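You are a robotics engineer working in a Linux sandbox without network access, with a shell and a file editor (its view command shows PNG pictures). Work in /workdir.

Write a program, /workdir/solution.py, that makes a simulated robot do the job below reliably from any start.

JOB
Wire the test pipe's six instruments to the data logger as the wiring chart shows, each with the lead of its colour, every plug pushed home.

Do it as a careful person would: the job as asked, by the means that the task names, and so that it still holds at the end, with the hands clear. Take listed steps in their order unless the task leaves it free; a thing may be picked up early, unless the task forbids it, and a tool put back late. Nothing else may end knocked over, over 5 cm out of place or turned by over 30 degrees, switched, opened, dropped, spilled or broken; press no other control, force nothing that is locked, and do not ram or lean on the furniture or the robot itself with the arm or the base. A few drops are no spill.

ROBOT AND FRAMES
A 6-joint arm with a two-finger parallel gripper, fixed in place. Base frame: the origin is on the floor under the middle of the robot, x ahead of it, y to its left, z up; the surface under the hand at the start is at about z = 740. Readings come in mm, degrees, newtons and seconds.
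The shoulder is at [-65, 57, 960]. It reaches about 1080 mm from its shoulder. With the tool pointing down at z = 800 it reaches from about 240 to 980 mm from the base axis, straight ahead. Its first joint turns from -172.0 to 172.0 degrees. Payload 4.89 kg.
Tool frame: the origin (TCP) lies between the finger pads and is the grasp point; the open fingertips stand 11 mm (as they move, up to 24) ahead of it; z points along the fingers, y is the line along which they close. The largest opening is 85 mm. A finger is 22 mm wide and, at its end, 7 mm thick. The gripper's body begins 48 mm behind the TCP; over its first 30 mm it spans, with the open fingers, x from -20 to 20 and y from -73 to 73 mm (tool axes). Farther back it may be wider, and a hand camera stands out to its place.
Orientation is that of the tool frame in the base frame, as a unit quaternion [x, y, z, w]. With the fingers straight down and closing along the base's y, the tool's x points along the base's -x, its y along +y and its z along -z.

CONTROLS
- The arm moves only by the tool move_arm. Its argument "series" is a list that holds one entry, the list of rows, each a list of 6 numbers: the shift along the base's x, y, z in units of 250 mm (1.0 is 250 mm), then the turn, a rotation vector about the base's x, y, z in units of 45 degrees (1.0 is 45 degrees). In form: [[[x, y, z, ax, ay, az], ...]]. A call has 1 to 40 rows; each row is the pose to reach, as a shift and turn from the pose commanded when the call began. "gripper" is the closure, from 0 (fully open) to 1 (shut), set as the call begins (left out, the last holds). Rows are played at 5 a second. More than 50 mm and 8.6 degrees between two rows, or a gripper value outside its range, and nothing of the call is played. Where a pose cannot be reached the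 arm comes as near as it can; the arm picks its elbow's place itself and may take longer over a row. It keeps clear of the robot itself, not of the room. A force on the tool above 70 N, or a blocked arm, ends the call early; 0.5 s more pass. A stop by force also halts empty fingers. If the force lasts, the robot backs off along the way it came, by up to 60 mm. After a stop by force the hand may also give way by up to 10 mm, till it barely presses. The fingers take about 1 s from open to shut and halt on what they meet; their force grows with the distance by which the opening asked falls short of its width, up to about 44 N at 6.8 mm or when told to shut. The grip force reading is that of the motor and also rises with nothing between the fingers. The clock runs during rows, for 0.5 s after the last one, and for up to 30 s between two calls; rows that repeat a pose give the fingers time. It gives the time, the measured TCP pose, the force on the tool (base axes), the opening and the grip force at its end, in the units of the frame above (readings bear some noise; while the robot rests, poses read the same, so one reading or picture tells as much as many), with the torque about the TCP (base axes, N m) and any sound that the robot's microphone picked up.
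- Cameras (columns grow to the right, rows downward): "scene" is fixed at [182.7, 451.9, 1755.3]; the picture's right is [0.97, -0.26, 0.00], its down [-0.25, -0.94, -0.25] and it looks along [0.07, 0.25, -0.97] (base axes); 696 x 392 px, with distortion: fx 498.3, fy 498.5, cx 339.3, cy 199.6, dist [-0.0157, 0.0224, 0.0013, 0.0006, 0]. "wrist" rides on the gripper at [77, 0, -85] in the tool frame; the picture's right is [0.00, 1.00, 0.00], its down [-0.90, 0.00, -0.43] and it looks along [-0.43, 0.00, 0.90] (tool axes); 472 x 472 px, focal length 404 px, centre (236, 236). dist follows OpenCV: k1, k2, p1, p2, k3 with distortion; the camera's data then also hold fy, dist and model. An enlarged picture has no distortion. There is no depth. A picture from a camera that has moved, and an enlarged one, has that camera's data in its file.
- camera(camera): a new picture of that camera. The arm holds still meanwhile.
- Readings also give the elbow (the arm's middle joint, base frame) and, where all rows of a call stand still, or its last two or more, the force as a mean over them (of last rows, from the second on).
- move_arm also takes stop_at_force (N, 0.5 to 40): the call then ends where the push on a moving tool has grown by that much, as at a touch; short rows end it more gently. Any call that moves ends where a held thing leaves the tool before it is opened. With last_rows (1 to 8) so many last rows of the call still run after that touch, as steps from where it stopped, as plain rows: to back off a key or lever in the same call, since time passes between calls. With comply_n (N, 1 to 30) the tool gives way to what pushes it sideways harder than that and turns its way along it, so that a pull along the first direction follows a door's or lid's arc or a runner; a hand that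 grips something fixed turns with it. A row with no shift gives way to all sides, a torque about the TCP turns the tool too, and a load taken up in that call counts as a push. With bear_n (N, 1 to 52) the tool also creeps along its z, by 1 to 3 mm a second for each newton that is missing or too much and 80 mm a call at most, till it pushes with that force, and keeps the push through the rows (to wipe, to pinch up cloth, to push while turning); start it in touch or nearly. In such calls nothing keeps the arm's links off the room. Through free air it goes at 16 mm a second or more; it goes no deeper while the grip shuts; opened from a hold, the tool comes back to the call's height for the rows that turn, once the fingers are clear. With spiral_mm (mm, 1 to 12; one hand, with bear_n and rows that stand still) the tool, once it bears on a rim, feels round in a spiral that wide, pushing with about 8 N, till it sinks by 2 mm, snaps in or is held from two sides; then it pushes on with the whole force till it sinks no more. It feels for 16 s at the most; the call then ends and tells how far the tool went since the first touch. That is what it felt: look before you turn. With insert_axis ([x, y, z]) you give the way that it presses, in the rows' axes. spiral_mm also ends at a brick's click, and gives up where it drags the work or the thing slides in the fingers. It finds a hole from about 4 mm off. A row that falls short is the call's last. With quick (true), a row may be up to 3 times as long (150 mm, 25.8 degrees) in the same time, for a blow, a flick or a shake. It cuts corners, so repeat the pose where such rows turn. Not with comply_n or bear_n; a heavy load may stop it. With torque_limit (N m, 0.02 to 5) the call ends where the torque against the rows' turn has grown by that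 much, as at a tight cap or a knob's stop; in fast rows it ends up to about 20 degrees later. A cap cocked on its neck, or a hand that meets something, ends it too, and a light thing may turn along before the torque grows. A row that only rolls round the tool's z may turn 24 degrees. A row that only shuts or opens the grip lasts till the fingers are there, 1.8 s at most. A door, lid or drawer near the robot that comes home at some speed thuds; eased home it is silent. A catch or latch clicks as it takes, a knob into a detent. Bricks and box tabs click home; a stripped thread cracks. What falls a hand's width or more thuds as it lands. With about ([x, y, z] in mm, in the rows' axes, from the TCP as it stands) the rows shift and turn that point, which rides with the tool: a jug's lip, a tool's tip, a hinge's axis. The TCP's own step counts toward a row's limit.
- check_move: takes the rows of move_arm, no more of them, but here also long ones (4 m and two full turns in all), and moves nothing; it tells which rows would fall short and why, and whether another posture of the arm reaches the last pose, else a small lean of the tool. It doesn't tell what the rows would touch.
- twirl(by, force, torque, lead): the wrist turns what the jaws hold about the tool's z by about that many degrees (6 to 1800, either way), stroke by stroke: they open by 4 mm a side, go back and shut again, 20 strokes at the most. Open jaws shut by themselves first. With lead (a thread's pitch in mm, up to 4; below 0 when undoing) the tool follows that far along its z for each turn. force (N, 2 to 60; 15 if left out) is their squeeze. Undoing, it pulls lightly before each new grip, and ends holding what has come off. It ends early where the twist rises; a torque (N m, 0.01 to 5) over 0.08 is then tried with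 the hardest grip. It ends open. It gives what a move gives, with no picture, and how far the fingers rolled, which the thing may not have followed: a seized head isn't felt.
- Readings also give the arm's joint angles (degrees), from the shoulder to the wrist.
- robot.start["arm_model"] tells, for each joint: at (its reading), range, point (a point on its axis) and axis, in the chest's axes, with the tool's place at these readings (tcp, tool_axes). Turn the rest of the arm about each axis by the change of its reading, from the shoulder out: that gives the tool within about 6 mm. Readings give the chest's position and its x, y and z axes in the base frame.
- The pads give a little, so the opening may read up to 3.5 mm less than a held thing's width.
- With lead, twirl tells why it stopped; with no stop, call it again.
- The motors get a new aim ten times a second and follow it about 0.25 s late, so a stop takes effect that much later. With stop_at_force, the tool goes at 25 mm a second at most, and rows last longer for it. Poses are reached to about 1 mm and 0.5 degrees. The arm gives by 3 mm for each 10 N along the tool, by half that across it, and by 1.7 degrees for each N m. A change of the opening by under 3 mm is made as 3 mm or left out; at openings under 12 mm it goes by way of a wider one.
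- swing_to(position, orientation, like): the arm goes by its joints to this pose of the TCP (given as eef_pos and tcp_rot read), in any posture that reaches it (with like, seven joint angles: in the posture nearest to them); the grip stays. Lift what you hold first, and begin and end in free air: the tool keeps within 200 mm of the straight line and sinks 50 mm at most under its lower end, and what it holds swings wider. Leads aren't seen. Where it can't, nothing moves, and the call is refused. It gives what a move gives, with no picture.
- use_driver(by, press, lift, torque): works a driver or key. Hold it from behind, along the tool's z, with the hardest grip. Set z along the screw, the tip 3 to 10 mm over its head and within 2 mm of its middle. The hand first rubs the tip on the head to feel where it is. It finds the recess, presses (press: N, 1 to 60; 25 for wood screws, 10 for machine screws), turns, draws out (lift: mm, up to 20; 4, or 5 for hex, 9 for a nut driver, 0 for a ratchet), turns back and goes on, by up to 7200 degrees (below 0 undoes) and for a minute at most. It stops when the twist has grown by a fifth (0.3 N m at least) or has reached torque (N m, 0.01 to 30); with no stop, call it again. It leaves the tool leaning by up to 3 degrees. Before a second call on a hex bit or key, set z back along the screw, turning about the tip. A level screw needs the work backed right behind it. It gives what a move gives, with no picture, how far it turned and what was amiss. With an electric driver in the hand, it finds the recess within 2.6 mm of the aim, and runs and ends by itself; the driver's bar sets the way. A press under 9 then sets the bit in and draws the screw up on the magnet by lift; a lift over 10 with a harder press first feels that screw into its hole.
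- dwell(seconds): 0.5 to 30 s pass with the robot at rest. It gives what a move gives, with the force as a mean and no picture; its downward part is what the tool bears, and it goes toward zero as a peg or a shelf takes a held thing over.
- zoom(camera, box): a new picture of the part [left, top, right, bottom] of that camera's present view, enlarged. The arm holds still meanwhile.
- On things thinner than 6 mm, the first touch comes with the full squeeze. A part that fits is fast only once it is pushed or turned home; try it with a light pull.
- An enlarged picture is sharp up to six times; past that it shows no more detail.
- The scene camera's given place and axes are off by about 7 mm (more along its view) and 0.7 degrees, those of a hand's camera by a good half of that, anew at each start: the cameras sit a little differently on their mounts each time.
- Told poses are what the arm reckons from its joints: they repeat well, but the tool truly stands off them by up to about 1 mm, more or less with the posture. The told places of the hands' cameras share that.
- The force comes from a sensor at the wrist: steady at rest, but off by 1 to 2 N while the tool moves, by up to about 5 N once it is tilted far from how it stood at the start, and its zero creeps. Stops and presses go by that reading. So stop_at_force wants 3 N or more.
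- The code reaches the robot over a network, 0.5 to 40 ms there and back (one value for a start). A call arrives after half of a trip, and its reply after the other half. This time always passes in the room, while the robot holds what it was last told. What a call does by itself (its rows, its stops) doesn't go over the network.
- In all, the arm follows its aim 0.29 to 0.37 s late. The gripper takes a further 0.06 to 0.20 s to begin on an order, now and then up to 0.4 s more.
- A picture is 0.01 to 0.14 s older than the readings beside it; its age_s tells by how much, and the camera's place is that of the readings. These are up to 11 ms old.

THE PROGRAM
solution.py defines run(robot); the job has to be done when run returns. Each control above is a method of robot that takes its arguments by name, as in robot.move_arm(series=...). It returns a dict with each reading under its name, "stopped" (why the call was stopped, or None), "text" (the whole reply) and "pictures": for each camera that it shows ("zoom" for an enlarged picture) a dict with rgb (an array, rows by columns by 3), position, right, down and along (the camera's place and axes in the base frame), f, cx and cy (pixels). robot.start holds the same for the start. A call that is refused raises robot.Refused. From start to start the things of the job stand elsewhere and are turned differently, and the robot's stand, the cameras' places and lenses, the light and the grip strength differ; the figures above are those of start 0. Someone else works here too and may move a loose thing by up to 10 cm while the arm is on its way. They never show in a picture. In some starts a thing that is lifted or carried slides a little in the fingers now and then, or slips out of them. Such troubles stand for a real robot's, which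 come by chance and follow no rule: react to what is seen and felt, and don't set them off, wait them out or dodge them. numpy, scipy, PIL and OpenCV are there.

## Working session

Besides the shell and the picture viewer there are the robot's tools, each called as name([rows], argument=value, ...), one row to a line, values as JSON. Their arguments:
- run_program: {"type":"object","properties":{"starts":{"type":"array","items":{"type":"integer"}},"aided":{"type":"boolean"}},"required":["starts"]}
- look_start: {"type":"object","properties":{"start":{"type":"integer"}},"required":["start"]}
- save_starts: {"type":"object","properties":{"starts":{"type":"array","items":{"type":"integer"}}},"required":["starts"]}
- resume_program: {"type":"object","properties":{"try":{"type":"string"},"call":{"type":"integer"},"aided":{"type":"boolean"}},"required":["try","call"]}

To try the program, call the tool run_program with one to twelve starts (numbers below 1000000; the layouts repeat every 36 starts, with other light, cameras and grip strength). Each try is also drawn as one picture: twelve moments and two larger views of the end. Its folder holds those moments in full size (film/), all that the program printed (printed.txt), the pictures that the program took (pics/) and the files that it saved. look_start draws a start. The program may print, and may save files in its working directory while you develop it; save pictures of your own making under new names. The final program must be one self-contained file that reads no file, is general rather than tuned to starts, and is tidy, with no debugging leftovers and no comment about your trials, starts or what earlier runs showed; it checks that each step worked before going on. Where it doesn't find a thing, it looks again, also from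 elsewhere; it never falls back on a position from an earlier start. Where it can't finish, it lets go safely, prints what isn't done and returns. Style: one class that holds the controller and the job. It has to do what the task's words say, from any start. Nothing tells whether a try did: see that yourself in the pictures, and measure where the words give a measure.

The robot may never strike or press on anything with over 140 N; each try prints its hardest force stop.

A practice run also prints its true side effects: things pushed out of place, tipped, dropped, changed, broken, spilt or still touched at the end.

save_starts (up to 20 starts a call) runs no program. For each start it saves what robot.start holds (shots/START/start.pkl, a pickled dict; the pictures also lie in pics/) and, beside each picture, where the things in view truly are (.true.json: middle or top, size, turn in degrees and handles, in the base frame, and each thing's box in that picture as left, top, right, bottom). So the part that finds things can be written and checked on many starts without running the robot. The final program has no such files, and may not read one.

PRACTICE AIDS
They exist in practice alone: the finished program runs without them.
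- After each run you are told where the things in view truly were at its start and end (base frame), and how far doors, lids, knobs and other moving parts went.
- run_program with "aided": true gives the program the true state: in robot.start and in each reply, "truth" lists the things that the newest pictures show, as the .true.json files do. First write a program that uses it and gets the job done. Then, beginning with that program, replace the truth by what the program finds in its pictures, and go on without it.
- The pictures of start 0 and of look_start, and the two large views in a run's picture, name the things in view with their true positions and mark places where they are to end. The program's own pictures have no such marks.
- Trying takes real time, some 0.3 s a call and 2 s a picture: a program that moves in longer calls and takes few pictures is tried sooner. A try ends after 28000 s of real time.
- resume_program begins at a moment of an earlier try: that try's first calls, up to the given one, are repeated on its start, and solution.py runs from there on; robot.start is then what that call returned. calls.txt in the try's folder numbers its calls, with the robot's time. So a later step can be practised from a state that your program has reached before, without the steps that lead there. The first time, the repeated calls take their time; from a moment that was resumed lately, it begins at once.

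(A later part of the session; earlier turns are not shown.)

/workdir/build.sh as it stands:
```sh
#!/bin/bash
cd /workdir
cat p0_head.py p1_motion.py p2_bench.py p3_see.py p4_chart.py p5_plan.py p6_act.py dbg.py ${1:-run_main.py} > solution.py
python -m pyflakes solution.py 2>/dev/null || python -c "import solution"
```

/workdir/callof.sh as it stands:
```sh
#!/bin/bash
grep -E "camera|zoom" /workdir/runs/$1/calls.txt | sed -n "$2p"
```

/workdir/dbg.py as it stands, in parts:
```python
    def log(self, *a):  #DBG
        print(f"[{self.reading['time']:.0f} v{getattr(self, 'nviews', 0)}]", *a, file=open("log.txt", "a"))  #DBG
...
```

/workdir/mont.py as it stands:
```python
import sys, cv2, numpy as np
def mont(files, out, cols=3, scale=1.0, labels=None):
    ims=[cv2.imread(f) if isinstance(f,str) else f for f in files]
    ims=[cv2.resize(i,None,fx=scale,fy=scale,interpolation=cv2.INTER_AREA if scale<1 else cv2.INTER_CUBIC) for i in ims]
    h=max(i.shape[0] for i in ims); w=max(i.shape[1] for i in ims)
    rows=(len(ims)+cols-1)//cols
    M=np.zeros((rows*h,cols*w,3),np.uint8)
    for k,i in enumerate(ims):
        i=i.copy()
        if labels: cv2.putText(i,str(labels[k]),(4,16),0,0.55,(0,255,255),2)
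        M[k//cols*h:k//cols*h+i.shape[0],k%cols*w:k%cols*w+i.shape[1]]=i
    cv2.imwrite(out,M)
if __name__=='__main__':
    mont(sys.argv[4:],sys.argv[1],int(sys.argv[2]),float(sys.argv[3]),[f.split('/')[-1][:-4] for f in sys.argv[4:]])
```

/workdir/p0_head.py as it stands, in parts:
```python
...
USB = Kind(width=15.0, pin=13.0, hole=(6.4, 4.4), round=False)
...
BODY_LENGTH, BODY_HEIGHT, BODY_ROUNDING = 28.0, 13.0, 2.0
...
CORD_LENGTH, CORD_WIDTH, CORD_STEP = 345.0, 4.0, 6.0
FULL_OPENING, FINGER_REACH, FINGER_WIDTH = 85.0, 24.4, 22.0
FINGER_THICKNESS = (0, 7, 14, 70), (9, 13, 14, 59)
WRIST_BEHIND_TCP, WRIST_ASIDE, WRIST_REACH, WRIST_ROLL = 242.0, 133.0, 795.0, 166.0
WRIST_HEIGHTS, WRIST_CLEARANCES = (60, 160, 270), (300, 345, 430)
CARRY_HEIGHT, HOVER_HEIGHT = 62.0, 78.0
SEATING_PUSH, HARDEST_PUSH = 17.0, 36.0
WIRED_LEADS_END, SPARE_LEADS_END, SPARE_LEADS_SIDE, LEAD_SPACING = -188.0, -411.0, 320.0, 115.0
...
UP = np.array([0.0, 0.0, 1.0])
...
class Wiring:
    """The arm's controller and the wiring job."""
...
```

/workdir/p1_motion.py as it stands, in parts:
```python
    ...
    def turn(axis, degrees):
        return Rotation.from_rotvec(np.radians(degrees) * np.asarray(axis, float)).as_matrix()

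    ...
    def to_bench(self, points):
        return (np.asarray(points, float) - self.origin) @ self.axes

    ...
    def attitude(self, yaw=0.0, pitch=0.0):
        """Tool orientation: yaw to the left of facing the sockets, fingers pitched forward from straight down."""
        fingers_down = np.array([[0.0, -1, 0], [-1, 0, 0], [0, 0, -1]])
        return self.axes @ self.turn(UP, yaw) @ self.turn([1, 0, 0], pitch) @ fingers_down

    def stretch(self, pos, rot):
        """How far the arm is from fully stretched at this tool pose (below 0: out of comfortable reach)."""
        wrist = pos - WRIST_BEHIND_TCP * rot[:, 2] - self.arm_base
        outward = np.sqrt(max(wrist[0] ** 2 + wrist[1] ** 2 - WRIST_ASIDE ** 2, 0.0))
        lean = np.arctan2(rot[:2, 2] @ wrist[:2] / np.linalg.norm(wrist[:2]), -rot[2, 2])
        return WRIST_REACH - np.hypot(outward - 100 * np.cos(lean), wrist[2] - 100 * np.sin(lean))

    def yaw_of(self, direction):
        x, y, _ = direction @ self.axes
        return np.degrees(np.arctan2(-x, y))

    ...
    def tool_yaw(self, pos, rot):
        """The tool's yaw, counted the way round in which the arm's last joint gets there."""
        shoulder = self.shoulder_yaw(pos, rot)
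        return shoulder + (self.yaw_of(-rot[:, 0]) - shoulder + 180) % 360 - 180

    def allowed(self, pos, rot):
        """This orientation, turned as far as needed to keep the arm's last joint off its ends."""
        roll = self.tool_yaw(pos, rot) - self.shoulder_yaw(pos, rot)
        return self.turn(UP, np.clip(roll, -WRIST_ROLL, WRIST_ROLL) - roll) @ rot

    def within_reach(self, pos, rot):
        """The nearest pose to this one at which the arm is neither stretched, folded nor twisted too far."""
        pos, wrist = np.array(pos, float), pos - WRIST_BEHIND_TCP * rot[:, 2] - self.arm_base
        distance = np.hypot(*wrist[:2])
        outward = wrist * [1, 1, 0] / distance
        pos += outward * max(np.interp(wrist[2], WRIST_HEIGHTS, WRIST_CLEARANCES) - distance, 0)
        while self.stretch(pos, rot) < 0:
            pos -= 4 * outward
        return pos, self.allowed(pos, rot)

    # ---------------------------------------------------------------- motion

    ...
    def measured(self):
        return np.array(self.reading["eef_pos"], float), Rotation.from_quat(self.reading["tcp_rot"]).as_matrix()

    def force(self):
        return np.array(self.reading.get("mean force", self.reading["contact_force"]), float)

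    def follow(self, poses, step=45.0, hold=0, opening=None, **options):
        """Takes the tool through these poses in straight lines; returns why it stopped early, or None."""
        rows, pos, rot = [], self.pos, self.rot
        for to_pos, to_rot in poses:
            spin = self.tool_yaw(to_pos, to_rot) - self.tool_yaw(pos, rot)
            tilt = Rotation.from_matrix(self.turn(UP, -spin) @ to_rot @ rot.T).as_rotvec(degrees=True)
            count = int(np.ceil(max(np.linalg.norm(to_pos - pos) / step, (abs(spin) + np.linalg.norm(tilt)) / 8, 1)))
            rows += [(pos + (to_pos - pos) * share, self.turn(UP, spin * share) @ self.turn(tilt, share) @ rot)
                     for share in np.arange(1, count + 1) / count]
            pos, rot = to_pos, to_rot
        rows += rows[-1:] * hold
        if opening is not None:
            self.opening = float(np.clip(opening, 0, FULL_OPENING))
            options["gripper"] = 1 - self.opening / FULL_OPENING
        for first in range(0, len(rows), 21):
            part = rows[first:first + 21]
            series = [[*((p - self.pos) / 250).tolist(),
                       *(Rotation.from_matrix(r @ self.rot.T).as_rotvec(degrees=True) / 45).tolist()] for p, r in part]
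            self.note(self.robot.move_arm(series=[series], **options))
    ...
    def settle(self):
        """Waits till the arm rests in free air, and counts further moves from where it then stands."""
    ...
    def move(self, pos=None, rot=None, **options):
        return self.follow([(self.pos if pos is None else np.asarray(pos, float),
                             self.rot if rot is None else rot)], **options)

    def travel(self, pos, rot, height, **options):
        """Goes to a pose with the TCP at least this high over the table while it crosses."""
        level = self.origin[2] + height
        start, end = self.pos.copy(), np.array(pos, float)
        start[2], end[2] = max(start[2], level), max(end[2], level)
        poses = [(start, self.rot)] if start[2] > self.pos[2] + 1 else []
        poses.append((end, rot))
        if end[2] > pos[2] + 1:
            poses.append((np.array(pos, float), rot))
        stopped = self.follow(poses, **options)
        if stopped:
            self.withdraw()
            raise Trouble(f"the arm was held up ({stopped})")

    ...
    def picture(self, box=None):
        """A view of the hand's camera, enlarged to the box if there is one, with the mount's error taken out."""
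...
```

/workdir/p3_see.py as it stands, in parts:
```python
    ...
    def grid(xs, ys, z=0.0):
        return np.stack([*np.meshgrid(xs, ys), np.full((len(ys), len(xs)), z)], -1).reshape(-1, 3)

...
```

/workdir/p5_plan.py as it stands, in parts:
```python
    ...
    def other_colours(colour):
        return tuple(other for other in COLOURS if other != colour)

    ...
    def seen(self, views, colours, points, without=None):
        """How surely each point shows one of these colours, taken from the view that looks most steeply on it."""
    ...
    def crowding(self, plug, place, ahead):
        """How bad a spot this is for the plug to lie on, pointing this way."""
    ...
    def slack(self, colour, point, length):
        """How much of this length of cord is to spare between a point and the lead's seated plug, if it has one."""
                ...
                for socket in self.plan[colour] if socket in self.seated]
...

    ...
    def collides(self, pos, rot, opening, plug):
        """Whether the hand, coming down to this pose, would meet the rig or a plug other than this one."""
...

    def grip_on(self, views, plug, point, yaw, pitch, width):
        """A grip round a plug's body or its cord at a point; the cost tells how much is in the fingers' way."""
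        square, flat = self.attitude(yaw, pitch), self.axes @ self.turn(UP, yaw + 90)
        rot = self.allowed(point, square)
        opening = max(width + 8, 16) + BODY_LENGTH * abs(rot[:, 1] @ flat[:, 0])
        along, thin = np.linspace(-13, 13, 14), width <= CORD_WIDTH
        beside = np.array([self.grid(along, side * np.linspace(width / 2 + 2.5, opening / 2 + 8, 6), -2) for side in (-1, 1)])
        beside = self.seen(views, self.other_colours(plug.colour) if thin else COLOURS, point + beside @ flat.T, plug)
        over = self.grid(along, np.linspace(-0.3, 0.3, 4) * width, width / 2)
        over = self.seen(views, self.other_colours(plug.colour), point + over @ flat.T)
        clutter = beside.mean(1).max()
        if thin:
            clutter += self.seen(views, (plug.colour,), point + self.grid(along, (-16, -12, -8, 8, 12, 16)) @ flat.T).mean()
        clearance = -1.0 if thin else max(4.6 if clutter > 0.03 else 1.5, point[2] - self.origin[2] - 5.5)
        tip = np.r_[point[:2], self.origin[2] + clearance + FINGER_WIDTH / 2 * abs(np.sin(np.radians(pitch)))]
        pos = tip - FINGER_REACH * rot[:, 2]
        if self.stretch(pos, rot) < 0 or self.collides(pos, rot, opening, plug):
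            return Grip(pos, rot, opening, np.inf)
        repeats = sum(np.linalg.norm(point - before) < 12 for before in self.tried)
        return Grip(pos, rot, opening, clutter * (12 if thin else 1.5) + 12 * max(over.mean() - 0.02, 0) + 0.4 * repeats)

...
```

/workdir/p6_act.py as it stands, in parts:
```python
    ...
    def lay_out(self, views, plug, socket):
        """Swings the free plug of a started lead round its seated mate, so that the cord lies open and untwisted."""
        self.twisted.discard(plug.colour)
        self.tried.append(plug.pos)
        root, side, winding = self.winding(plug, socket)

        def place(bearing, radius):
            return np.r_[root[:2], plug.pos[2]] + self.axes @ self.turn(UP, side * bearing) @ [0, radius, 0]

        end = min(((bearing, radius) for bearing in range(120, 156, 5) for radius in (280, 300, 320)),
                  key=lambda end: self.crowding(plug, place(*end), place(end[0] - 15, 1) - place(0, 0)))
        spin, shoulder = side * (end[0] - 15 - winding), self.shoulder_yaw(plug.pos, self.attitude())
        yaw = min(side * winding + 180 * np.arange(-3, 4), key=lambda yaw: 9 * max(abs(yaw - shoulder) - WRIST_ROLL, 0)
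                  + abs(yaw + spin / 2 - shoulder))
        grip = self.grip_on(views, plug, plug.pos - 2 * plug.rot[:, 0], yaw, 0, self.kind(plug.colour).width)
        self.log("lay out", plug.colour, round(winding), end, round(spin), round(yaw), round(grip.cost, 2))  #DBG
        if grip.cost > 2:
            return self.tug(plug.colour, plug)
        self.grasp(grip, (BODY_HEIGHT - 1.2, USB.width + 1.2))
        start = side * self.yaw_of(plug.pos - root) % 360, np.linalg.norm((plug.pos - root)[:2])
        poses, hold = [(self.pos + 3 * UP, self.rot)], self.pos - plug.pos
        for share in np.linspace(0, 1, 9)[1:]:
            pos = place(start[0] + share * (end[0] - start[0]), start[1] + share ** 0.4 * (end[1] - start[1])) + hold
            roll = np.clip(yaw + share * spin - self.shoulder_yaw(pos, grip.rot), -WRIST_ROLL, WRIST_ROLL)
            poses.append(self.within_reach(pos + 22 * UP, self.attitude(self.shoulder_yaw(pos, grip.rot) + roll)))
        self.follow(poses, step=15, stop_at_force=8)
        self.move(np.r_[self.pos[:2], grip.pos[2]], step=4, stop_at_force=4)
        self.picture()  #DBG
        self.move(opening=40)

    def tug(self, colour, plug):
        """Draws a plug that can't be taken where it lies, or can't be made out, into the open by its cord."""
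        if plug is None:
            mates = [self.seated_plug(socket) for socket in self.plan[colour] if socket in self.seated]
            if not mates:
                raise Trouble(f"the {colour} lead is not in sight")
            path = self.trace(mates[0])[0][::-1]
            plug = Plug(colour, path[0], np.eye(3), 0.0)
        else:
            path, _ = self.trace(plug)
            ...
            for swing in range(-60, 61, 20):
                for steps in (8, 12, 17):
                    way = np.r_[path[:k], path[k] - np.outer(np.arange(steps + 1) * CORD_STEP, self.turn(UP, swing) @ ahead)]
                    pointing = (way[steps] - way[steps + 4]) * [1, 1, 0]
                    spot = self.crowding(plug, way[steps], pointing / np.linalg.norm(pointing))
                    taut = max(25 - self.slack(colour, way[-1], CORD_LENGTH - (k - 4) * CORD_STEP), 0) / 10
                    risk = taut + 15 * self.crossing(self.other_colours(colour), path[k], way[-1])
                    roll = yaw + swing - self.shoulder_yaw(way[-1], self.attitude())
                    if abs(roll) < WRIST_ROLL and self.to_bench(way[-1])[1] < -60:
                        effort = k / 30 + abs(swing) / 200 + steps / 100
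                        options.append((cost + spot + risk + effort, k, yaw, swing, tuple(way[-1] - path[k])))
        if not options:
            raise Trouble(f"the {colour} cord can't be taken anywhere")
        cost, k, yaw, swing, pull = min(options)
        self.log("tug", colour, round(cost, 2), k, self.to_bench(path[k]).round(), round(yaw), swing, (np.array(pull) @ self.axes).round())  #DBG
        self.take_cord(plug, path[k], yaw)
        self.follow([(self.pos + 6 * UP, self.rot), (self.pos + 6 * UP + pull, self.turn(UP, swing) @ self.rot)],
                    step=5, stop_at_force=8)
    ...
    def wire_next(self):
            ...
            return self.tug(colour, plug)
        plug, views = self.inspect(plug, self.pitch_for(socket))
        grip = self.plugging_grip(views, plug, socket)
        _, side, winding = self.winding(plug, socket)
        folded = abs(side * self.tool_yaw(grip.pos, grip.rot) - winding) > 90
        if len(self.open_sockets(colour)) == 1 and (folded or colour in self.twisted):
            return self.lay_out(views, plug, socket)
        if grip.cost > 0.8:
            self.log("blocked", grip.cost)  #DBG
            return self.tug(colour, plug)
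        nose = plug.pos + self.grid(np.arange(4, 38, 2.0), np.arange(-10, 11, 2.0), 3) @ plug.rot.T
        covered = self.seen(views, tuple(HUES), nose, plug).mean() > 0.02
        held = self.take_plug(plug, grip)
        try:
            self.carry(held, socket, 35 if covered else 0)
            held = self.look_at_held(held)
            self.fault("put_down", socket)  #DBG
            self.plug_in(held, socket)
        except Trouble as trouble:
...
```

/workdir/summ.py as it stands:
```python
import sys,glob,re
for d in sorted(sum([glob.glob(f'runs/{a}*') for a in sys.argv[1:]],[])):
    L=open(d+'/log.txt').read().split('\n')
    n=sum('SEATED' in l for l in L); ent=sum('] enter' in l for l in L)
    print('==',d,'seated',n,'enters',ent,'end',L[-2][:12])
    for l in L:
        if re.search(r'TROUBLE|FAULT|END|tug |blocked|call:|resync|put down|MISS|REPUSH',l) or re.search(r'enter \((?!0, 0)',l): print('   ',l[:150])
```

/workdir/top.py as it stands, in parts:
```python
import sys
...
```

```bash
cd /workdir && python summ.py 024_ | cut -c1-260 | head -80; head -30 runs/024_start91/log.txt | cut -c1-250; cat runs/024_start91/printed.txt | head
```

```text
== runs/024_start14 seated 12 enters 12 end [988 v129] E
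    [53 v13]   call: stopped in row 17: the force on the tool changed b None [0.2 0.3 0.9]
    [88 v17]   call: stopped in row 17: the force on the tool changed b None [ 0.3 -0.6  1.2]
    [124 v21]   call: stopped in row 17: the force on the tool changed b None [ 0.1 -0.7  1.1]
    [161 v25]   call: stopped in row 17: the force on the tool changed b None [ 0.2 -0.5  1. ]
    [199 v29]   call: stopped in row 17: the force on the tool changed b None [ 0.4 -0.3  1.4]
    [239 v33]   call: stopped in row 17: the force on the tool changed b None [ 0.6 -0.2  1.1]
    [988 v129] END []
== runs/024_start2 seated 12 enters 20 end [1178 v162] 
    [88 v21]   call: stopped in row 17: the force on the tool changed b None [0.  0.1 0.6]
    [127 v25]   call: stopped in row 17: the force on the tool changed b None [-0.1 -0.1  0.6]
    [163 v29]   call: stopped in row 17: the force on the tool changed b None [-0.2 -0.5  0.6]
    [202 v33]   call: stopped in row 17: the force on the tool changed b None [-0.5 -0.2  1. ]
    [236 v37]   call: stopped in row 17: the force on the tool changed b None [-0.4 -0.1  0.5]
    [270 v41]   call: stopped in row 17: the force on the tool changed b None [-0.4  0.   0.8]
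    [600 v81] TROUBLE the blue plug is not where it was seen
    [657 v88] enter (0, 2) 1.7 [-0.5  1. ] [ -1.2 -12.    0.7]
    [672 v90] enter (0, -2) -1.0 [ 0.2 -2.3] [  2.1 -19.9   4.1]
    [694 v93] enter (2.5, 0) -1.7 [1.8 0.4] [  2.  -20.4   4.1]
    [701 v94] enter (-2.5, 0) -1.6 [-2.9 -0.2] [  4.1 -22.5   4.3]
    [704 v95] TROUBLE (held) the blue plug does not go into reference meter
    [704 v95] put down [-163.  -80.    6.]
    [713 v95]   call: stopped in row 3: the force on the tool changed by None [0.2 0.6 0.5]
    [715 v96] TROUBLE the blue plug does not go into reference meter
    [906 v122]   call: stopped in row 8: the held thing left the tool; th None [0.  0.4 0.1]
    [906 v122] TROUBLE (held) the orange plug did not arrive (stopped in row 8: the held thing left the tool; the commanded pose is now the measured one)
    [906 v122] TROUBLE the orange plug did not arrive (stopped in row 8: the held thing left the tool; the commanded pose is now the measured one)
    [1178 v162] END []
== runs/024_start22 seated 12 enters 12 end [1036 v136] 
    [57 v13]   call: stopped in row 17: the force on the tool changed b None [-0.8 -0.1 -0.4]
    [92 v17]   call: stopped in row 17: the force on the tool changed b None [-0.4 -0.7  0.3]
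    [168 v25]   call: stopped in row 17: the force on the tool changed b None [ 0.2 -0.8  0.5]
    [250 v33]   call: stopped in row 17: the force on the tool changed b None [0.1 0.3 0.1]
    [481 v60] TROUBLE (held) the orange plug sits badly in the fingers
    [481 v60] put down [ 60. -80.   7.]
    [490 v60]   call: stopped in row 3: the force on the tool changed by None [0.3 0.1 0.5]
    [492 v61] TROUBLE the orange plug sits badly in the fingers
    [1036 v136] END []
== runs/024_start27 seated 11 enters 11 end [2209 v355] 
    [96 v17]   call: stopped in row 17: the force on the tool changed b None [-0.2  0.3  0.9]
    [373 v48] TROUBLE (held) the orange plug sits badly in the fingers
    [373 v48] put down [ 60. -80.   6.]
    [383 v48]   call: stopped in row 3: the force on the tool changed by None [-0.3 -0.8  0.9]
    [384 v49] TROUBLE the orange plug sits badly in the fingers
    [726 v93] blocked inf
    [726 v93] tug green 1.66 16 [ 286. -337.    4.] 4 -40 [-28. -39.   0.]
    [735 v94]   call: stopped in row 17: the force on the tool changed b None [-0.3 -0.3  0.9]
    [764 v100] blocked inf
    [764 v100] tug green 2.93 22 [ 245. -405.    3.] -3 -20 [-19. -44.   0.]
    [773 v101]   resync [ 0.4 -1.2 24.3] ["out of reach, approached as far as the arm can: row 12 (row 12: the arm would meet the robot's body; short by 4
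    [774 v101] TROUBLE the fingers met something on the way down
    [795 v106] blocked inf
    [795 v106] tug green 3.14 24 [ 246. -417.    2.] 13 -60 [-35. -33.   0.]
    [803 v107]   resync [ 0.2 -0.2 52. ] ["out of reach, approached as far as the arm can: row 7 (row 7: the arm would meet the robot's body; short by 7.0
    [804 v107] TROUBLE the fingers met something on the way down
    [817 v110] tug green 3.36 21 [ 245. -401.    3.] -8 -20 [-22. -42.   0.]
    [828 v111]   resync [ 0.5  0.4 14.7] ["out of reach, approached as far as the arm can: row 14 (row 14: the arm would meet the robot's body; short by 4
    [830 v111] TROUBLE the fingers met something on the way down
    [851 v116] blocked inf
    [851 v116] tug white 2.14 8 [ 259. -322.    6.] -7 -40 [-35. -33.   0.]
    [861 v117]   call: stopped in row 17: the force on the tool changed b None [-1.  -0.3  1.6]
    [952 v130] blocked inf
    [952 v130] tug white 1.3 26 [ 146. -232.    2.] 76 0 [-99.  24.   0.]
    [966 v131]   call: stopped in row 17: the force on the tool changed b None [-0.4 -0.1  0.9]
    [996 v137] blocked inf
    [996 v137] tug white 1.35 26 [  47. -212.    2.] 73 -20 [-58.  43.   0.]
    [1038 v144] blocked inf
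    [1038 v144] tug white 1.58 27 [  -9. -177.    2.] 46 -60 [17. 70.  0.]
    [1050 v145]   call: stopped in row 17: the force on the tool changed b None [-0.8  0.1  1.5]
    [1070 v149] tug white 1.64 18 [  33. -163.    3.] 65 -60 [-6. 72.  0.]
    [1083 v150]   call: stopped in row 17: the force on the tool changed b None [-1.   0.1  1.2]
    [1113 v156] blocked inf
    [1113 v156] tug white 3.54 17 [  13. -110.    3.] 40 -60 [16. 45.  0.]
    [1126 v157]   call: stopped in row 17: the force on the tool changed b None [-0.6  0.6  1.6]
    [1155 v163] blocked inf
    [1155 v163] tug white 4.49 8 [  36. -130.    6.] 46 60 [-46. -13.   0.]
    [1163 v164] TROUBLE the white cord is not where it was seen
    [1186 v169] blocked inf
    [1186 v169] tug white 4.71 13 [  17. -107.    4.] 36 -60 [19. 44.  0.]
    [1199 v170]   call: stopped in row 17: the force on the tool changed b None [-1.6  0.6  3. ]
[2 v0]   resync [ 4.000e-01  1.000e-01 -1.177e+02] ["out of reach, approached as far as the arm can: row 3 (row 3: the arm would meet the robot's body; short by 18.0 mm and 6.0 degrees)"]
[8 v0]   resync [ 20.1 -39.7 -84.5] ["out of reach, approached as far as the arm can: row 8 (row 8: the arm would meet the robot's body; short by 6.0 mm and 4.0 degrees)"]
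[14 v0]   resync [  7.3 -35.8 -99.6] ["out of reach, approached as far as the arm can: row 6 (row 6: the arm would meet the robot's body; short by 7.0 mm and 7.0 degrees)"]
[20 v0]   resync [  13.2  -15.6 -109.9] ["out of reach, approached as far as the arm can: row 4 (row 4: the arm would meet the robot's body; short by 10.0 mm and 4.0 degrees)"]
[25 v0]   resync [  0.    0.6 -95.5] ["out of reach, approached as far as the arm can: row 4 (row 4: the arm would meet the robot's body; short by 7.0 mm and 9.0 degrees)"]
[30 v0]   resync [-1.000e-01  1.000e-01 -1.162e+02] ["out of reach, approached as far as the arm can: row 2 (row 2: the arm would meet the robot's body; short by 3.0 mm and 1.0 degrees)"]
[38 v0] END ['inlet pressure', 'inlet temperature', 'reference meter', 'port 1', 'port 2', 'port 3', 'port 4', 'port 5', 'port 6', 'test meter', 'outlet pressure', 'outlet temperature']
setback: the arm was held up (it fell short)
setback: the arm was held up (it fell short)
setback: the arm was held up (it fell short)
setback: the arm was held up (it fell short)
setback: the arm was held up (it fell short)
setback: the arm was held up (it fell short)
stopped: the data logger was not found
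not wired: inlet pressure, inlet temperature, reference meter, port 1, port 2, port 3, port 4, port 5, port 6, test meter, outlet pressure, outlet temperatureTraceback (most recent call last):
  File "/workdir/summ.py", line 7, in <module>
    if re.search(r'TROUBLE|FAULT|END|tug |blocked|call:|resync|put down|MISS|REPUSH',l) or re.search(r'enter \((?!0, 0)',l): print('   ',l[:150])
                                                                                                                             ~~~~~^^^^^^^^^^^^^^^
BrokenPipeError: [Errno 32] Broken pipe
```

```bash
cd /workdir && cp p0_head.py old/p0_v4.py && cp p1_motion.py old/p1_v4.py && cp p5_plan.py old/p5_plan_v4.py && cp p6_act.py old/p6_act_v4.py && python - <<'E'
import re
s=open('p0_head.py').read()
s=s.replace("""WRIST_BEHIND_TCP, WRIST_ASIDE, WRIST_REACH, WRIST_ROLL = 242.0, 133.0, 795.0, 166.0
WRIST_HEIGHTS, WRIST_CLEARANCES = (60, 160, 270), (300, 345, 430)
""","""UPPER_ARM, FOREARM, WRIST_LINK, WRIST_ASIDE, WRIST_BEHIND_TCP = 425.0, 392.0, 100.0, 133.0, 242.0
LEAST_SPAN, GREATEST_SPAN, STEEPEST_RISE, WRIST_ROLL = 165.0, 795.0, 96.0, 166.0
""")
open('p0_head.py','w').write(s)
s=open('p1_motion.py').read()
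a=s.index("    def stretch(self, pos, rot):"); b=s.index("    def yaw_of(")
s=s[:a]+'''    def arm_shape(self, pos, rot):
        """The span from the shoulder to the wrist at this tool pose, and how steeply the upper arm then rises."""
        wrist = pos - WRIST_BEHIND_TCP * rot[:, 2] - self.arm_base
        outward = np.sqrt(max(wrist[0] ** 2 + wrist[1] ** 2 - WRIST_ASIDE ** 2, 0.0))
        lean = np.arctan2(rot[:2, 2] @ wrist[:2] / np.linalg.norm(wrist[:2]), -rot[2, 2])
        ahead, up = outward - WRIST_LINK * np.cos(lean), wrist[2] - WRIST_LINK * np.sin(lean)
        span = np.hypot(ahead, up)
        bend = np.arccos(np.clip((UPPER_ARM ** 2 + span ** 2 - FOREARM ** 2) / (2 * UPPER_ARM * span), -1, 1))
        return span, np.degrees(np.arctan2(up, ahead) + bend)

    def stretch(self, pos, rot):
        """How far the arm is from fully stretched at this tool pose (below 0: out of comfortable reach)."""
        return GREATEST_SPAN - self.arm_shape(pos, rot)[0]

    def cramped(self, pos, rot):
        """Whether the arm would fold up against the robot's body at this tool pose."""
        span, rise = self.arm_shape(pos, rot)
        return span < LEAST_SPAN or rise > STEEPEST_RISE

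'''+s[b:]
a=s.index("    def within_reach(self"); b=s.index("    # ---------------------------------------------------------------- motion")
s=s[:a]+'''    def roomy(self, pos, rot):
        """This position, moved toward or away from the robot till the arm is neither stretched nor cramped."""
        outward = (pos - WRIST_BEHIND_TCP * rot[:, 2] - self.arm_base) * [1, 1, 0]
        outward = outward / np.linalg.norm(outward)
        for distance in np.arange(0, 400, 3):
            for place in (pos + distance * outward, pos - distance * outward):
                if self.stretch(place, rot) >= 0 and not self.cramped(place, rot):
                    return place
        return pos

    def within_reach(self, pos, rot):
        """The nearest pose to this one at which the arm is neither stretched, cramped nor twisted too far."""
        pos = self.roomy(pos, rot)
        return pos, self.allowed(pos, rot)

'''+s[b:]
a=s.index("    def follow(self"); b=s.index("        rows += rows[-1:] * hold")
s=s[:a]+'''    def waypoints(self, poses, step):
        """Straight lines from the tool's pose through these poses, cut into steps."""
        rows, pos, rot = [], self.pos, self.rot
        for to_pos, to_rot in poses:
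            spin = self.tool_yaw(to_pos, to_rot) - self.tool_yaw(pos, rot)
            tilt = Rotation.from_matrix(self.turn(UP, -spin) @ to_rot @ rot.T).as_rotvec(degrees=True)
            turning = abs(spin) + np.linalg.norm(tilt)
            count = int(np.ceil(max(np.linalg.norm(to_pos - pos) / step, turning / 8, 1) - 1e-6))
            rows += [(pos + (to_pos - pos) * share, self.turn(UP, spin * share) @ self.turn(tilt, share) @ rot)
                     for share in np.arange(1, count + 1) / count]
            pos, rot = to_pos, to_rot
        return rows

    def follow(self, poses, step=45.0, hold=0, opening=None, **options):
        """Takes the tool through these poses in straight lines; returns why it stopped early, or None."""
        rows = self.waypoints(poses, step)
'''+s[b:]
s=s.replace('''        stopped = self.follow(poses, **options)
''','''        way = [(self.roomy(pos, rot), rot) for pos, rot in self.waypoints(poses, 42)]
        stopped = self.follow(way, **options)
''')
open('p1_motion.py','w').write(s)
s=open('p5_plan.py').read()
s=s.replace("if self.stretch(pos, rot) < 0 or self.collides(pos, rot, opening, plug):","if self.stretch(pos, rot) < 0 or self.cramped(pos, rot) or self.collides(pos, rot, opening, plug):")
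open('p5_plan.py','w').write(s)
E
./build.sh; cat > t_shape.py <<'E'
import pickle,numpy as np,solution as S
class R: pass
for k in list(range(36,96,3))+[50,91]:
    r=R(); r.start=pickle.load(open(f'shots/{k}/start.pkl','rb')); w=S.Wiring(r)
    print(k,np.round(w.arm_shape(w.pos,w.rot),1),np.round(r.start['joint angles'],1),w.pos.round(),(w.roomy(w.pos,w.rot)-w.pos).round(), (w.roomy(w.pos+[0,0,160],w.rot)-w.pos).round())
E
python t_shape.py
```

```text
36 [425.5 107. ] [  5.9 -17.    0.  117.4 100.4  90.    5.9] [ 405.  170. 1054.] [67. 33.  0.] [ 70.  35. 160.]
39 [507.5  95.6] [ 49.5  -5.7   0.  103.4  97.6  90.   49.5] [ 248.  426. 1088.] [0. 0. 0.] [  0.   0. 160.]
42 [494.   86.2] [  7.3   3.7   0.  105.8 109.5  90.    7.3] [ 536.  196. 1012.] [0. 0. 0.] [  0.   0. 160.]
45 [503.6  96.6] [ 37.1  -6.6   0.  104.   97.4  90.   37.1] [ 330.  372. 1090.] [4. 5. 0.] [  0.   0. 160.]
48 [566.8  75.3] [ 35.2  14.7   0.   92.3 106.9  90.   35.2] [ 459.  445. 1015.] [0. 0. 0.] [  0.   0. 160.]
51 [482.2  88.2] [-10.9   1.8   0.  107.8 109.5  89.8 -10.8] [ 559.   41. 1011.] [0. 0. 0.] [  0.   0. 160.]
54 [510.3  85.6] [ 35.7   4.3   0.  102.9 107.2  90.   35.7] [ 393.  404. 1026.] [0. 0. 0.] [  0.   0. 160.]
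57 [486.1  96.5] [ 44.9  -6.5   0.  107.2 100.7  90.1  44.9] [ 276.  403. 1068.] [3. 5. 0.] [  1.   3. 160.]
60 [415.1 101.4] [ 42.5 -11.4   0.  119.2 107.9  90.1  42.4] [ 257.  362. 1015.] [17. 32.  0.] [ 26.  47. 160.]
63 [603.2  81. ] [17.2  8.8  0.  85.1 94.  90.  17.2] [ 552.  293. 1111.] [0. 0. 0.] [  0.   0. 160.]
66 [589.2  78.7] [17.2 11.3  0.  87.8 99.1 90.  17.2] [ 565.  297. 1072.] [0. 0. 0.] [  0.   0. 160.]
69 [581.1  81.8] [-3.3  8.1  0.  89.5 97.8 89.9 -3.4] [ 616.  102. 1087.] [0. 0. 0.] [  0.   0. 160.]
72 [505.6  86.3] [ 66.9   3.6   0.  103.7 107.3  90.   66.9] [ 133.  514. 1025.] [0. 0. 0.] [  0.   0. 160.]
75 [518.8  96.6] [  9.   -6.6   0.  101.4  94.7  90.    8.9] [ 475.  201. 1108.] [5. 3. 0.] [  0.   0. 160.]
78 [607.7  78.2] [52.4 11.8  0.  84.  95.8 90.  52.3] [ 306.  539. 1094.] [0. 0. 0.] [  0.   0. 160.]
81 [515.8  89.8] [  1.6   0.2   0.  101.9 102.   89.8   1.5] [ 540.  148. 1061.] [0. 0. 0.] [  0.   0. 160.]
84 [504.5  86.9] [ 83.7   3.1   0.  103.8 107.   90.1  83.7] [ -18.  510. 1028.] [0. 0. 0.] [  0.   0. 160.]
87 [534.   80.8] [-19.8   9.1   0.   98.5 107.7  90.  -19.8] [ 614.  -57. 1019.] [0. 0. 0.] [  0.   0. 160.]
90 [523.4  95.6] [ 18.2  -5.7   0.  100.5  94.9  90.   18.2] [ 445.  268. 1108.] [0. 0. 0.] [  0.   0. 160.]
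93 [516.8  85.9] [ 30.3   4.1   0.  101.6 105.8  90.1  30.3] [ 431.  372. 1036.] [0. 0. 0.] [  0.   0. 160.]
50 [499.9  91.3] [ 94.5  -1.4   0.  104.7 103.3  90.   94.5] [-111.  459. 1052.] [0. 0. 0.] [  0.   0. 160.]
91 [480.3  96.2] [ 97.1  -6.3   0.  108.1 101.8  89.9  97. ] [-127.  417. 1060.] [-1.  3.  0.] [ -1.   3. 160.]
```

```bash
cd /workdir && python top.py 024_start27:12,91,128,136 024_start34:12,85,136,150 s=1.25 c=2 >/dev/null && cp tmp/a.png tmp/b.png && python -c "
from PIL import Image; im=Image.open('tmp/b.png'); print(im.size)"; cat run_slide.py
```

```text
(1280, 1440)


def run(robot):
    import pickle
    run, n, rounds = open("/workdir/resume.txt").read().split()
    v = pickle.load(open(f"/workdir/runs/{run}/views/{int(n):03d}.pkl", "rb"))
    w = Wiring(robot)
    w.origin, w.axes, w.mount = v["bench"]
    K = SOCKETS
    w.plan = {'red': (K[0], K[3]), 'yellow': (K[1], K[4]), 'blue': (K[2], K[6]), 'green': (K[5], K[9]), 'orange': (K[7], K[10]), 'white': (K[8], K[11])}
    w.gains, w.seated = v["state"][0], {K[i]: c for i, c in v["state"][1]}
    w.opening = robot.start["grip_width"]
    w.survey()
    plug = w.plugs_of("white")[0]
    near = min(w.other_plugs(plug), key=lambda o: np.linalg.norm(o.pos - plug.pos))
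    side = -np.sign((near.pos - plug.pos) @ plug.rot[:, 1])
    for press, way in ((4, (0, 30)), (8, (0, -15)), (4, (20, 0)), (2, (-20, 15))):
        plug, views = w.inspect(plug, 0)
        print("plug", w.to_bench(plug.pos).round(1), round(w.yaw_of(plug.rot[:, 0]), 1))
        rot = w.attitude(w.yaw_of(plug.rot[:, 0]), 0)
        top = plug.pos + UP * (BODY_HEIGHT / 2 + FINGER_REACH)
        w.move(np.r_[top[:2], w.pos[2]], rot, opening=0, hold=3)
        w.move(top + 8 * UP, step=10)
        w.settle(); f0 = w.force()
        print(w.move(top - press * 0.3 * UP, step=2, hold=3), (w.force() - f0).round(1), (w.measured()[0] - top).round(1))
        shift = plug.rot @ (way[0], side * way[1], 0) * [1, 1, 0]
        for k in range(3):
            w.move(w.pos + shift / 3, step=3)
            print("  ", ((w.force() - f0) @ plug.rot).round(1), (w.measured()[0] - top).round(1))
        w.picture()
        w.move(w.pos + 70 * UP, step=15)
        print("expected", w.to_bench(plug.pos + shift).round(1))
        view = w.hover(plug.pos + shift / 2, w.yaw_of(plug.rot[:, 0]), 0)
        plug = min(w.find_plugs(view, "white"), key=lambda p: np.linalg.norm(p.pos - plug.pos - shift / 2))
    plug, views = w.inspect(plug, 0)
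    print("plug", w.to_bench(plug.pos).round(1), round(w.yaw_of(plug.rot[:, 0]), 1))
```

View /workdir/tmp/b.png

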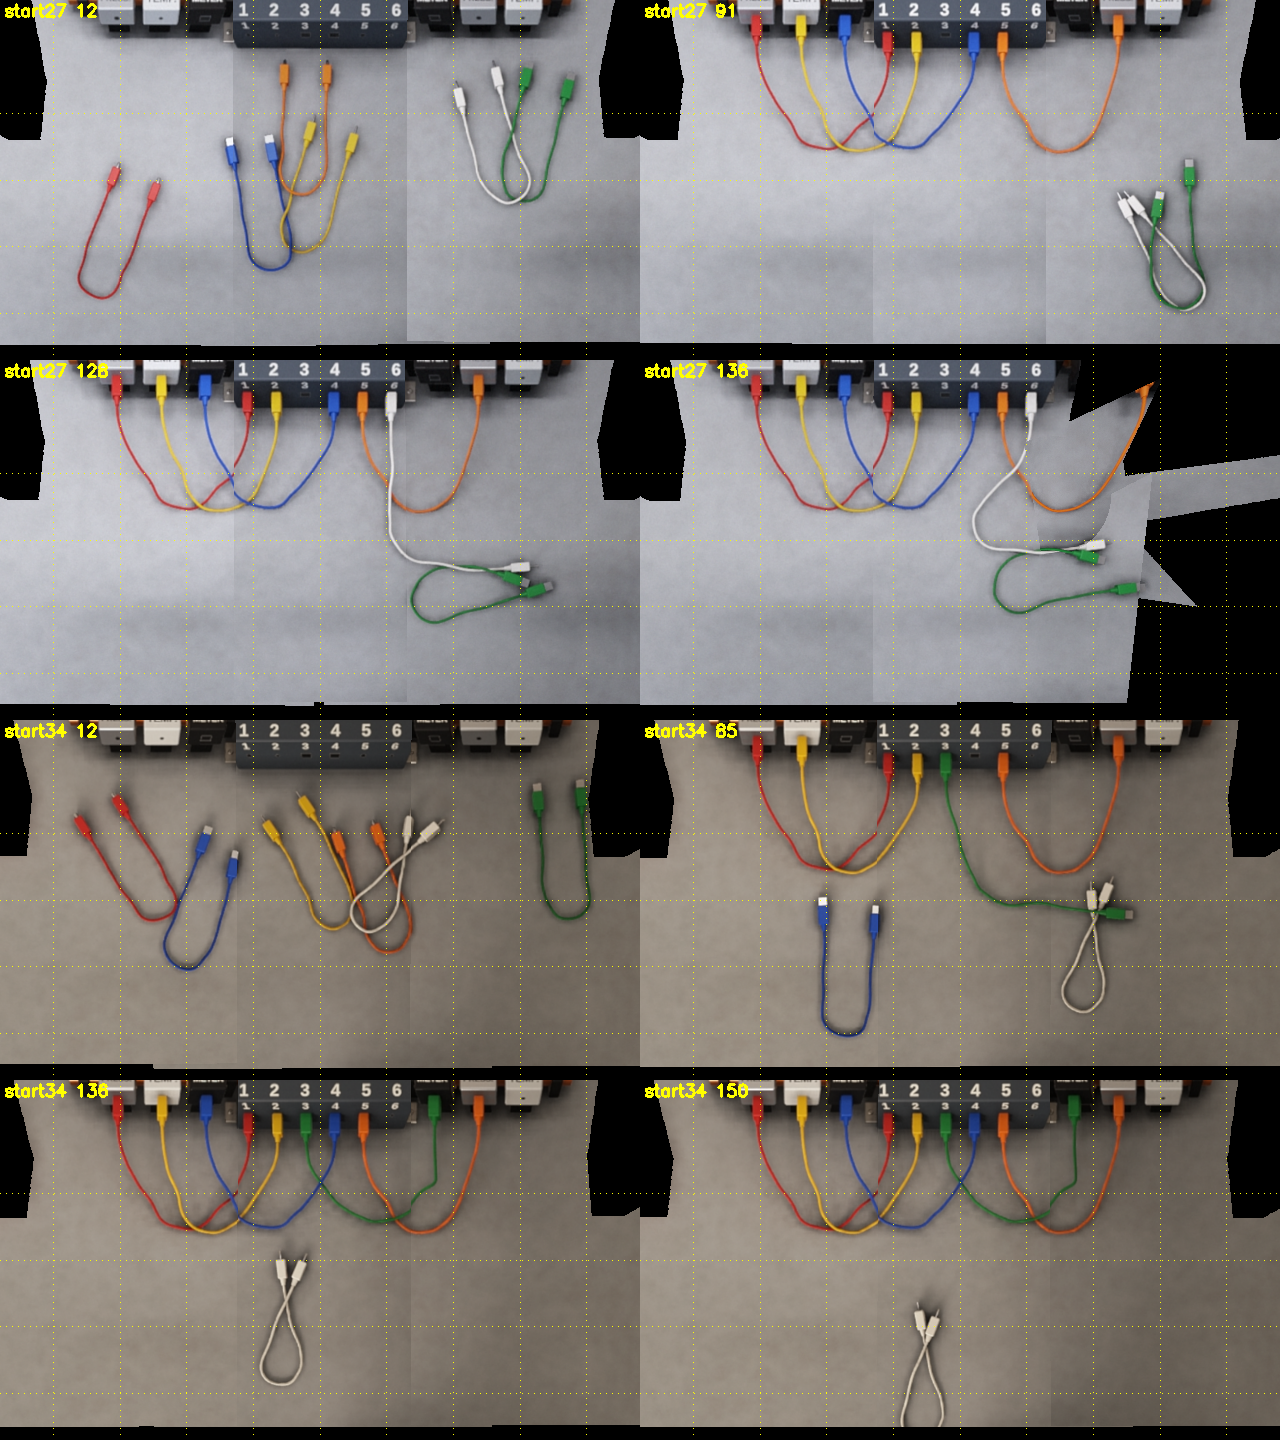

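```bash
cd /workdir && python - <<'E'
s=open('p6_act.py').read()
s=s.replace('''    def tug(self, colour, plug):
''','''    def slide(self, views, plug):
        """Slides a hemmed-in plug into the open, with the shut fingertips pressed on it; a covered one is tugged."""
        yaw = self.yaw_of(plug.rot[:, 0])
        ahead, rot = self.turn(UP, yaw) @ self.axes[:, 1], self.allowed(plug.pos, self.attitude(yaw))
        top, options = plug.pos + UP * (BODY_HEIGHT / 2 + FINGER_REACH), []
        for swing, length in product(range(-160, 181, 20), (40, 55, 70)):
            way = length * self.turn(UP, swing) @ ahead
            if self.can_stand(top + way - (BODY_HEIGHT - 2) * UP, rot, USB.width + 12, plug):
                spots = sum(share * self.crowding(plug, plug.pos + share * way, ahead) for share in (0.3, 0.6, 1))
                taut = max(-self.slack(plug.colour, plug.pos + way, CORD_LENGTH), 0) / 10
                options.append((spots + taut + abs(swing) / 100 + length / 200, tuple(way)))
        if not options or self.covering(views, plug) > 0.03 or not self.can_stand(top + 3 * UP, rot, 0, plug):
            return self.tug(plug.colour, plug)
        cost, way = min(options)
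        self.log("slide", plug.colour, round(cost, 2), self.to_bench(plug.pos).round(), (np.array(way) @ self.axes).round())  #DBG
        self.move(np.r_[top[:2], self.pos[2]], rot, opening=0, hold=4)
        if not self.move(top + 1.5 * UP, step=5, stop_at_force=6):
            self.move(hold=5, bear_n=5)
        self.log("pressed", self.force().round(1), (self.measured()[0] - top).round(1))  #DBG
        self.move(self.pos + way, step=5, bear_n=5)
        self.log("slid", self.force().round(1), (self.measured()[0] - top - way).round(1))  #DBG
        self.move(self.pos + 15 * UP, step=5)
        self.settle()
        self.picture()  #DBG

    def tug(self, colour, plug):
''')
s=s.replace('''        if grip.cost > 2:
            return self.tug(plug.colour, plug)
''','''        if grip.cost > 2:
            return self.slide(views, plug)
''')
s=s.replace('''            self.log("blocked", grip.cost)  #DBG
            return self.tug(colour, plug)
''','''            self.log("blocked", grip.cost)  #DBG
            return self.slide(views, plug)
''')
s=s.replace('''                    if abs(roll) < WRIST_ROLL and self.to_bench(way[-1])[1] < -60:
''','''                    if abs(roll) < WRIST_ROLL and SPARE_LEADS_END + 40 < self.to_bench(way[-1])[1] < -60:
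''')
open('p6_act.py','w').write(s)
s=open('p5_plan.py').read()
s=s.replace('''    def grip_on(self, views, plug, point, yaw, pitch, width):
''','''    def can_stand(self, pos, rot, opening, plug):
        return self.stretch(pos, rot) > 0 and not self.cramped(pos, rot) and not self.collides(pos, rot, opening, plug)

    def covering(self, views, plug):
        """The share of a plug's top that other leads lie on."""
        top = self.grid(np.linspace(-13, 13, 14), np.linspace(-4, 4, 4), BODY_HEIGHT / 2)
        return self.seen(views, self.other_colours(plug.colour), plug.pos + top @ plug.rot.T).mean()

    def grip_on(self, views, plug, point, yaw, pitch, width):
''')
s=s.replace("if self.stretch(pos, rot) < 0 or self.cramped(pos, rot) or self.collides(pos, rot, opening, plug):","if not self.can_stand(pos, rot, opening, plug):")
open('p5_plan.py','w').write(s)
E
./callof.sh 024_start34 136; ./callof.sh 024_start34 85; ./callof.sh 024_start27 128;  ./callof.sh 024_start27 91; echo "024_start34 136 6" > resume.txt; ./build.sh run_resume.py
```

```text
651 1048.2 s camera
415 671.4 s camera
599 943.4 s camera
441 719.3 s camera
```

resume_program(try="024_start34", call=651)

```text
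start 34: the program ran to its end; ended at 1260 s after 162 calls; force stops 1, the hardest at 70 N; side effects: none; picture: runs/027_start34/film.png
truly, at the start (base frame, mm): red lead middle [567.0, 382.0, 743.0]; red plug middle [641.0, 467.0, 746.0], turned -58.0 degrees; red plug middle [672.0, 410.0, 746.0], turned -56.0 degrees; yellow lead middle [560.0, 107.0, 743.0]; yellow plug middle [637.0, 185.0, 746.0], turned -56.0 degrees; yellow plug middle [673.0, 132.0, 746.0], turned -56.0 degrees; blue lead middle [498.0, 300.0, 743.0]; blue plug middle [617.0, 287.0, 746.0], turned -110.0 degrees; blue plug middle [581.0, 243.0, 746.0], turned -101.0 degrees; green lead middle [575.0, -257.0, 743.0]; green plug middle [680.0, -216.0, 746.0], turned -85.0 degrees; green plug middle [686.0, -280.0, 746.0], turned -85.0 degrees; orange lead middle [523.0, 19.0, 743.0]; orange plug middle [618.0, 83.0, 746.0], turned -71.0 degrees; orange plug middle [630.0, 25.0, 746.0], turned -69.0 degrees; white lead middle [550.0, 12.0, 747.0]
truly, at the end (base frame, mm): red lead middle [631.0, 314.0, 763.0]; red plug middle [731.0, 410.0, 789.0], turned -90.0 degrees; red plug middle [716.0, 210.0, 776.0], turned -90.0 degrees; yellow lead middle [628.0, 268.0, 762.0]; yellow plug middle [733.0, 350.0, 789.0], turned -90.0 degrees; yellow plug middle [718.0, 170.0, 776.0], turned -90.0 degrees; blue lead middle [630.0, 194.0, 765.0]; blue plug middle [732.0, 290.0, 789.0], turned -90.0 degrees; blue plug middle [718.0, 90.0, 776.0], turned -90.0 degrees; green lead middle [633.0, 21.0, 766.0]; green plug middle [717.0, 130.0, 776.0], turned -90.0 degrees; green plug middle [733.0, -70.0, 789.0], turned -90.0 degrees; orange lead middle [628.0, -44.0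, 762.0]; orange plug middle [716.0, 50.0, 776.0], turned -90.0 degrees; orange plug middle [731.0, -130.0, 789.0], turned -90.0 degrees; white lead middle [395.0, 165.0, 745.0]
10
```

```bash
cd /workdir && cut -c1-230 runs/027_start34/log.txt; grep -n -B6 -A3 "force on the tool\|above" runs/024_start34/log.txt | sed -n 1,5p >/dev/null; grep -n "70\b" runs/024_start34/calls.txt | head -0
```

```text
[1057 v3] places w(-32,-216,-23|0.98) w(-57,-214,5|0.97) {}
[1057 v3] options w(-32,-216,-23|0.98)>100:7.00 w(-57,-214,5|0.97)>100:7.00
[1064 v5] inspect white [ -31.5 -213.5    5.7] [66.8  1.  -0.8] 1.0 1.0
[1064 v5] blocked inf
[1064 v5] slide white 0.29 [ -32. -214.    6.] [16. 37.  0.]
[1071 v5] pressed [-1.4  0.2  3.4] [0.7 0.2 0.4]
[1073 v5] slid [-2.1  0.6  1.2] [ 0.5  0.1 -0.2]
[1090 v9] places w(-29,-210,-25|0.98) w(-58,-214,15|0.98) {}
[1090 v9] options w(-58,-214,15|0.98)>100:7.69 w(-29,-210,-25|0.98)>100:7.70
[1099 v11] inspect white [ -58.2 -212.     6.3] [104.1  -3.1  -0.2] 1.0 1.0
[1099 v11] blocked inf
[1099 v11] slide white 0.61 [ -58. -212.    6.] [-32.  24.   0.]
[1106 v11] pressed [-1.3  0.4  3.8] [0.2 0.3 0.3]
[1108 v11] slid [-1.5  0.8  0.8] [-0.1  0.1 -1.5]
[1126 v15] places w(-31,-208,-27|0.98) w(-61,-212,14|0.98) {}
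[1126 v15] options w(-31,-208,-27|0.98)>100:8.40 w(-61,-212,14|0.98)>100:8.40
[1134 v17] inspect white [ -30.9 -206.1    6.2] [62.3  0.7 -0.6] 1.0 1.0
[1134 v17] blocked inf
[1134 v17] slide white 0.21 [ -31. -206.    6.] [19. 35.  0.]
[1141 v17] pressed [-2.3  1.   3.5] [ 0.5 -0.2  0.3]
[1143 v17] slid [-1.6  0.5  0.6] [ 0.3  0.5 -1.2]
[1160 v21] places w(-27,-202,-27|0.98) w(-60,-211,16|0.97) {}
[1160 v21] options w(-60,-211,16|0.97)>300:7.10 w(-27,-202,-27|0.98)>100:8.11
[1160 v21] tug white 0.48 12 [ -42. -280.    5.] 15 0 [ 12. -46.   0.]
[1172 v22]   call: stopped in row 17: the force on the tool changed b None [-1.5  0.2  1. ]
[1173 v22] grasp [ -41.3 -280.3   25.3] 0.4 [-1.5  0.2  1. ] [-1.2  0.1  0.9] 2.8 31.9
[1176 v22] tugged [-0.9  0.8  0.7] 2.8
[1192 v26] places w(-22,-242,-18|0.98) w(-44,-256,11|0.95) {}
[1192 v26] options w(-44,-256,11|0.95)>100:9.74 w(-22,-242,-18|0.98)>100:9.80
[1200 v28] inspect white [ -45.  -254.1    6.8] [ 1.032e+02 -8.000e-01  1.000e-01] 1.0 1.0
[1200 v28] blocked inf
[1200 v28] slide white 0.48 [ -45. -254.    7.] [-16.  68.   0.]
[1207 v28] pressed [-0.6 -0.4  4.2] [0.7 0.2 0.2]
[1208 v28]   call: stopped in row 6: the force on the tool passed its None [-2.   0.7  2.4]
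[1208 v28] slid [-2.   0.7  2.4] [-52.4 -11.8   0.5]
[1224 v32] places w(-21,-240,-22|0.97) w(-45,-252,10|0.95) {}
[1224 v32] options w(-45,-252,10|0.95)>100:10.43 w(-21,-240,-22|0.97)>100:10.50
[1233 v34] inspect white [ -46.5 -251.     8.1] [102.5  -4.1   0.4] 1.0 0.95
[1233 v34] blocked inf
[1233 v34] slide white 0.44 [ -46. -251.    8.] [-12.  54.   0.]
[1240 v34] pressed [-1.5  0.7  2.7] [-0.1  0.2 -1.2]
[1243 v34] slid [-2.2  0.8  0.6] [-0.5  0.3 -4.3]
```

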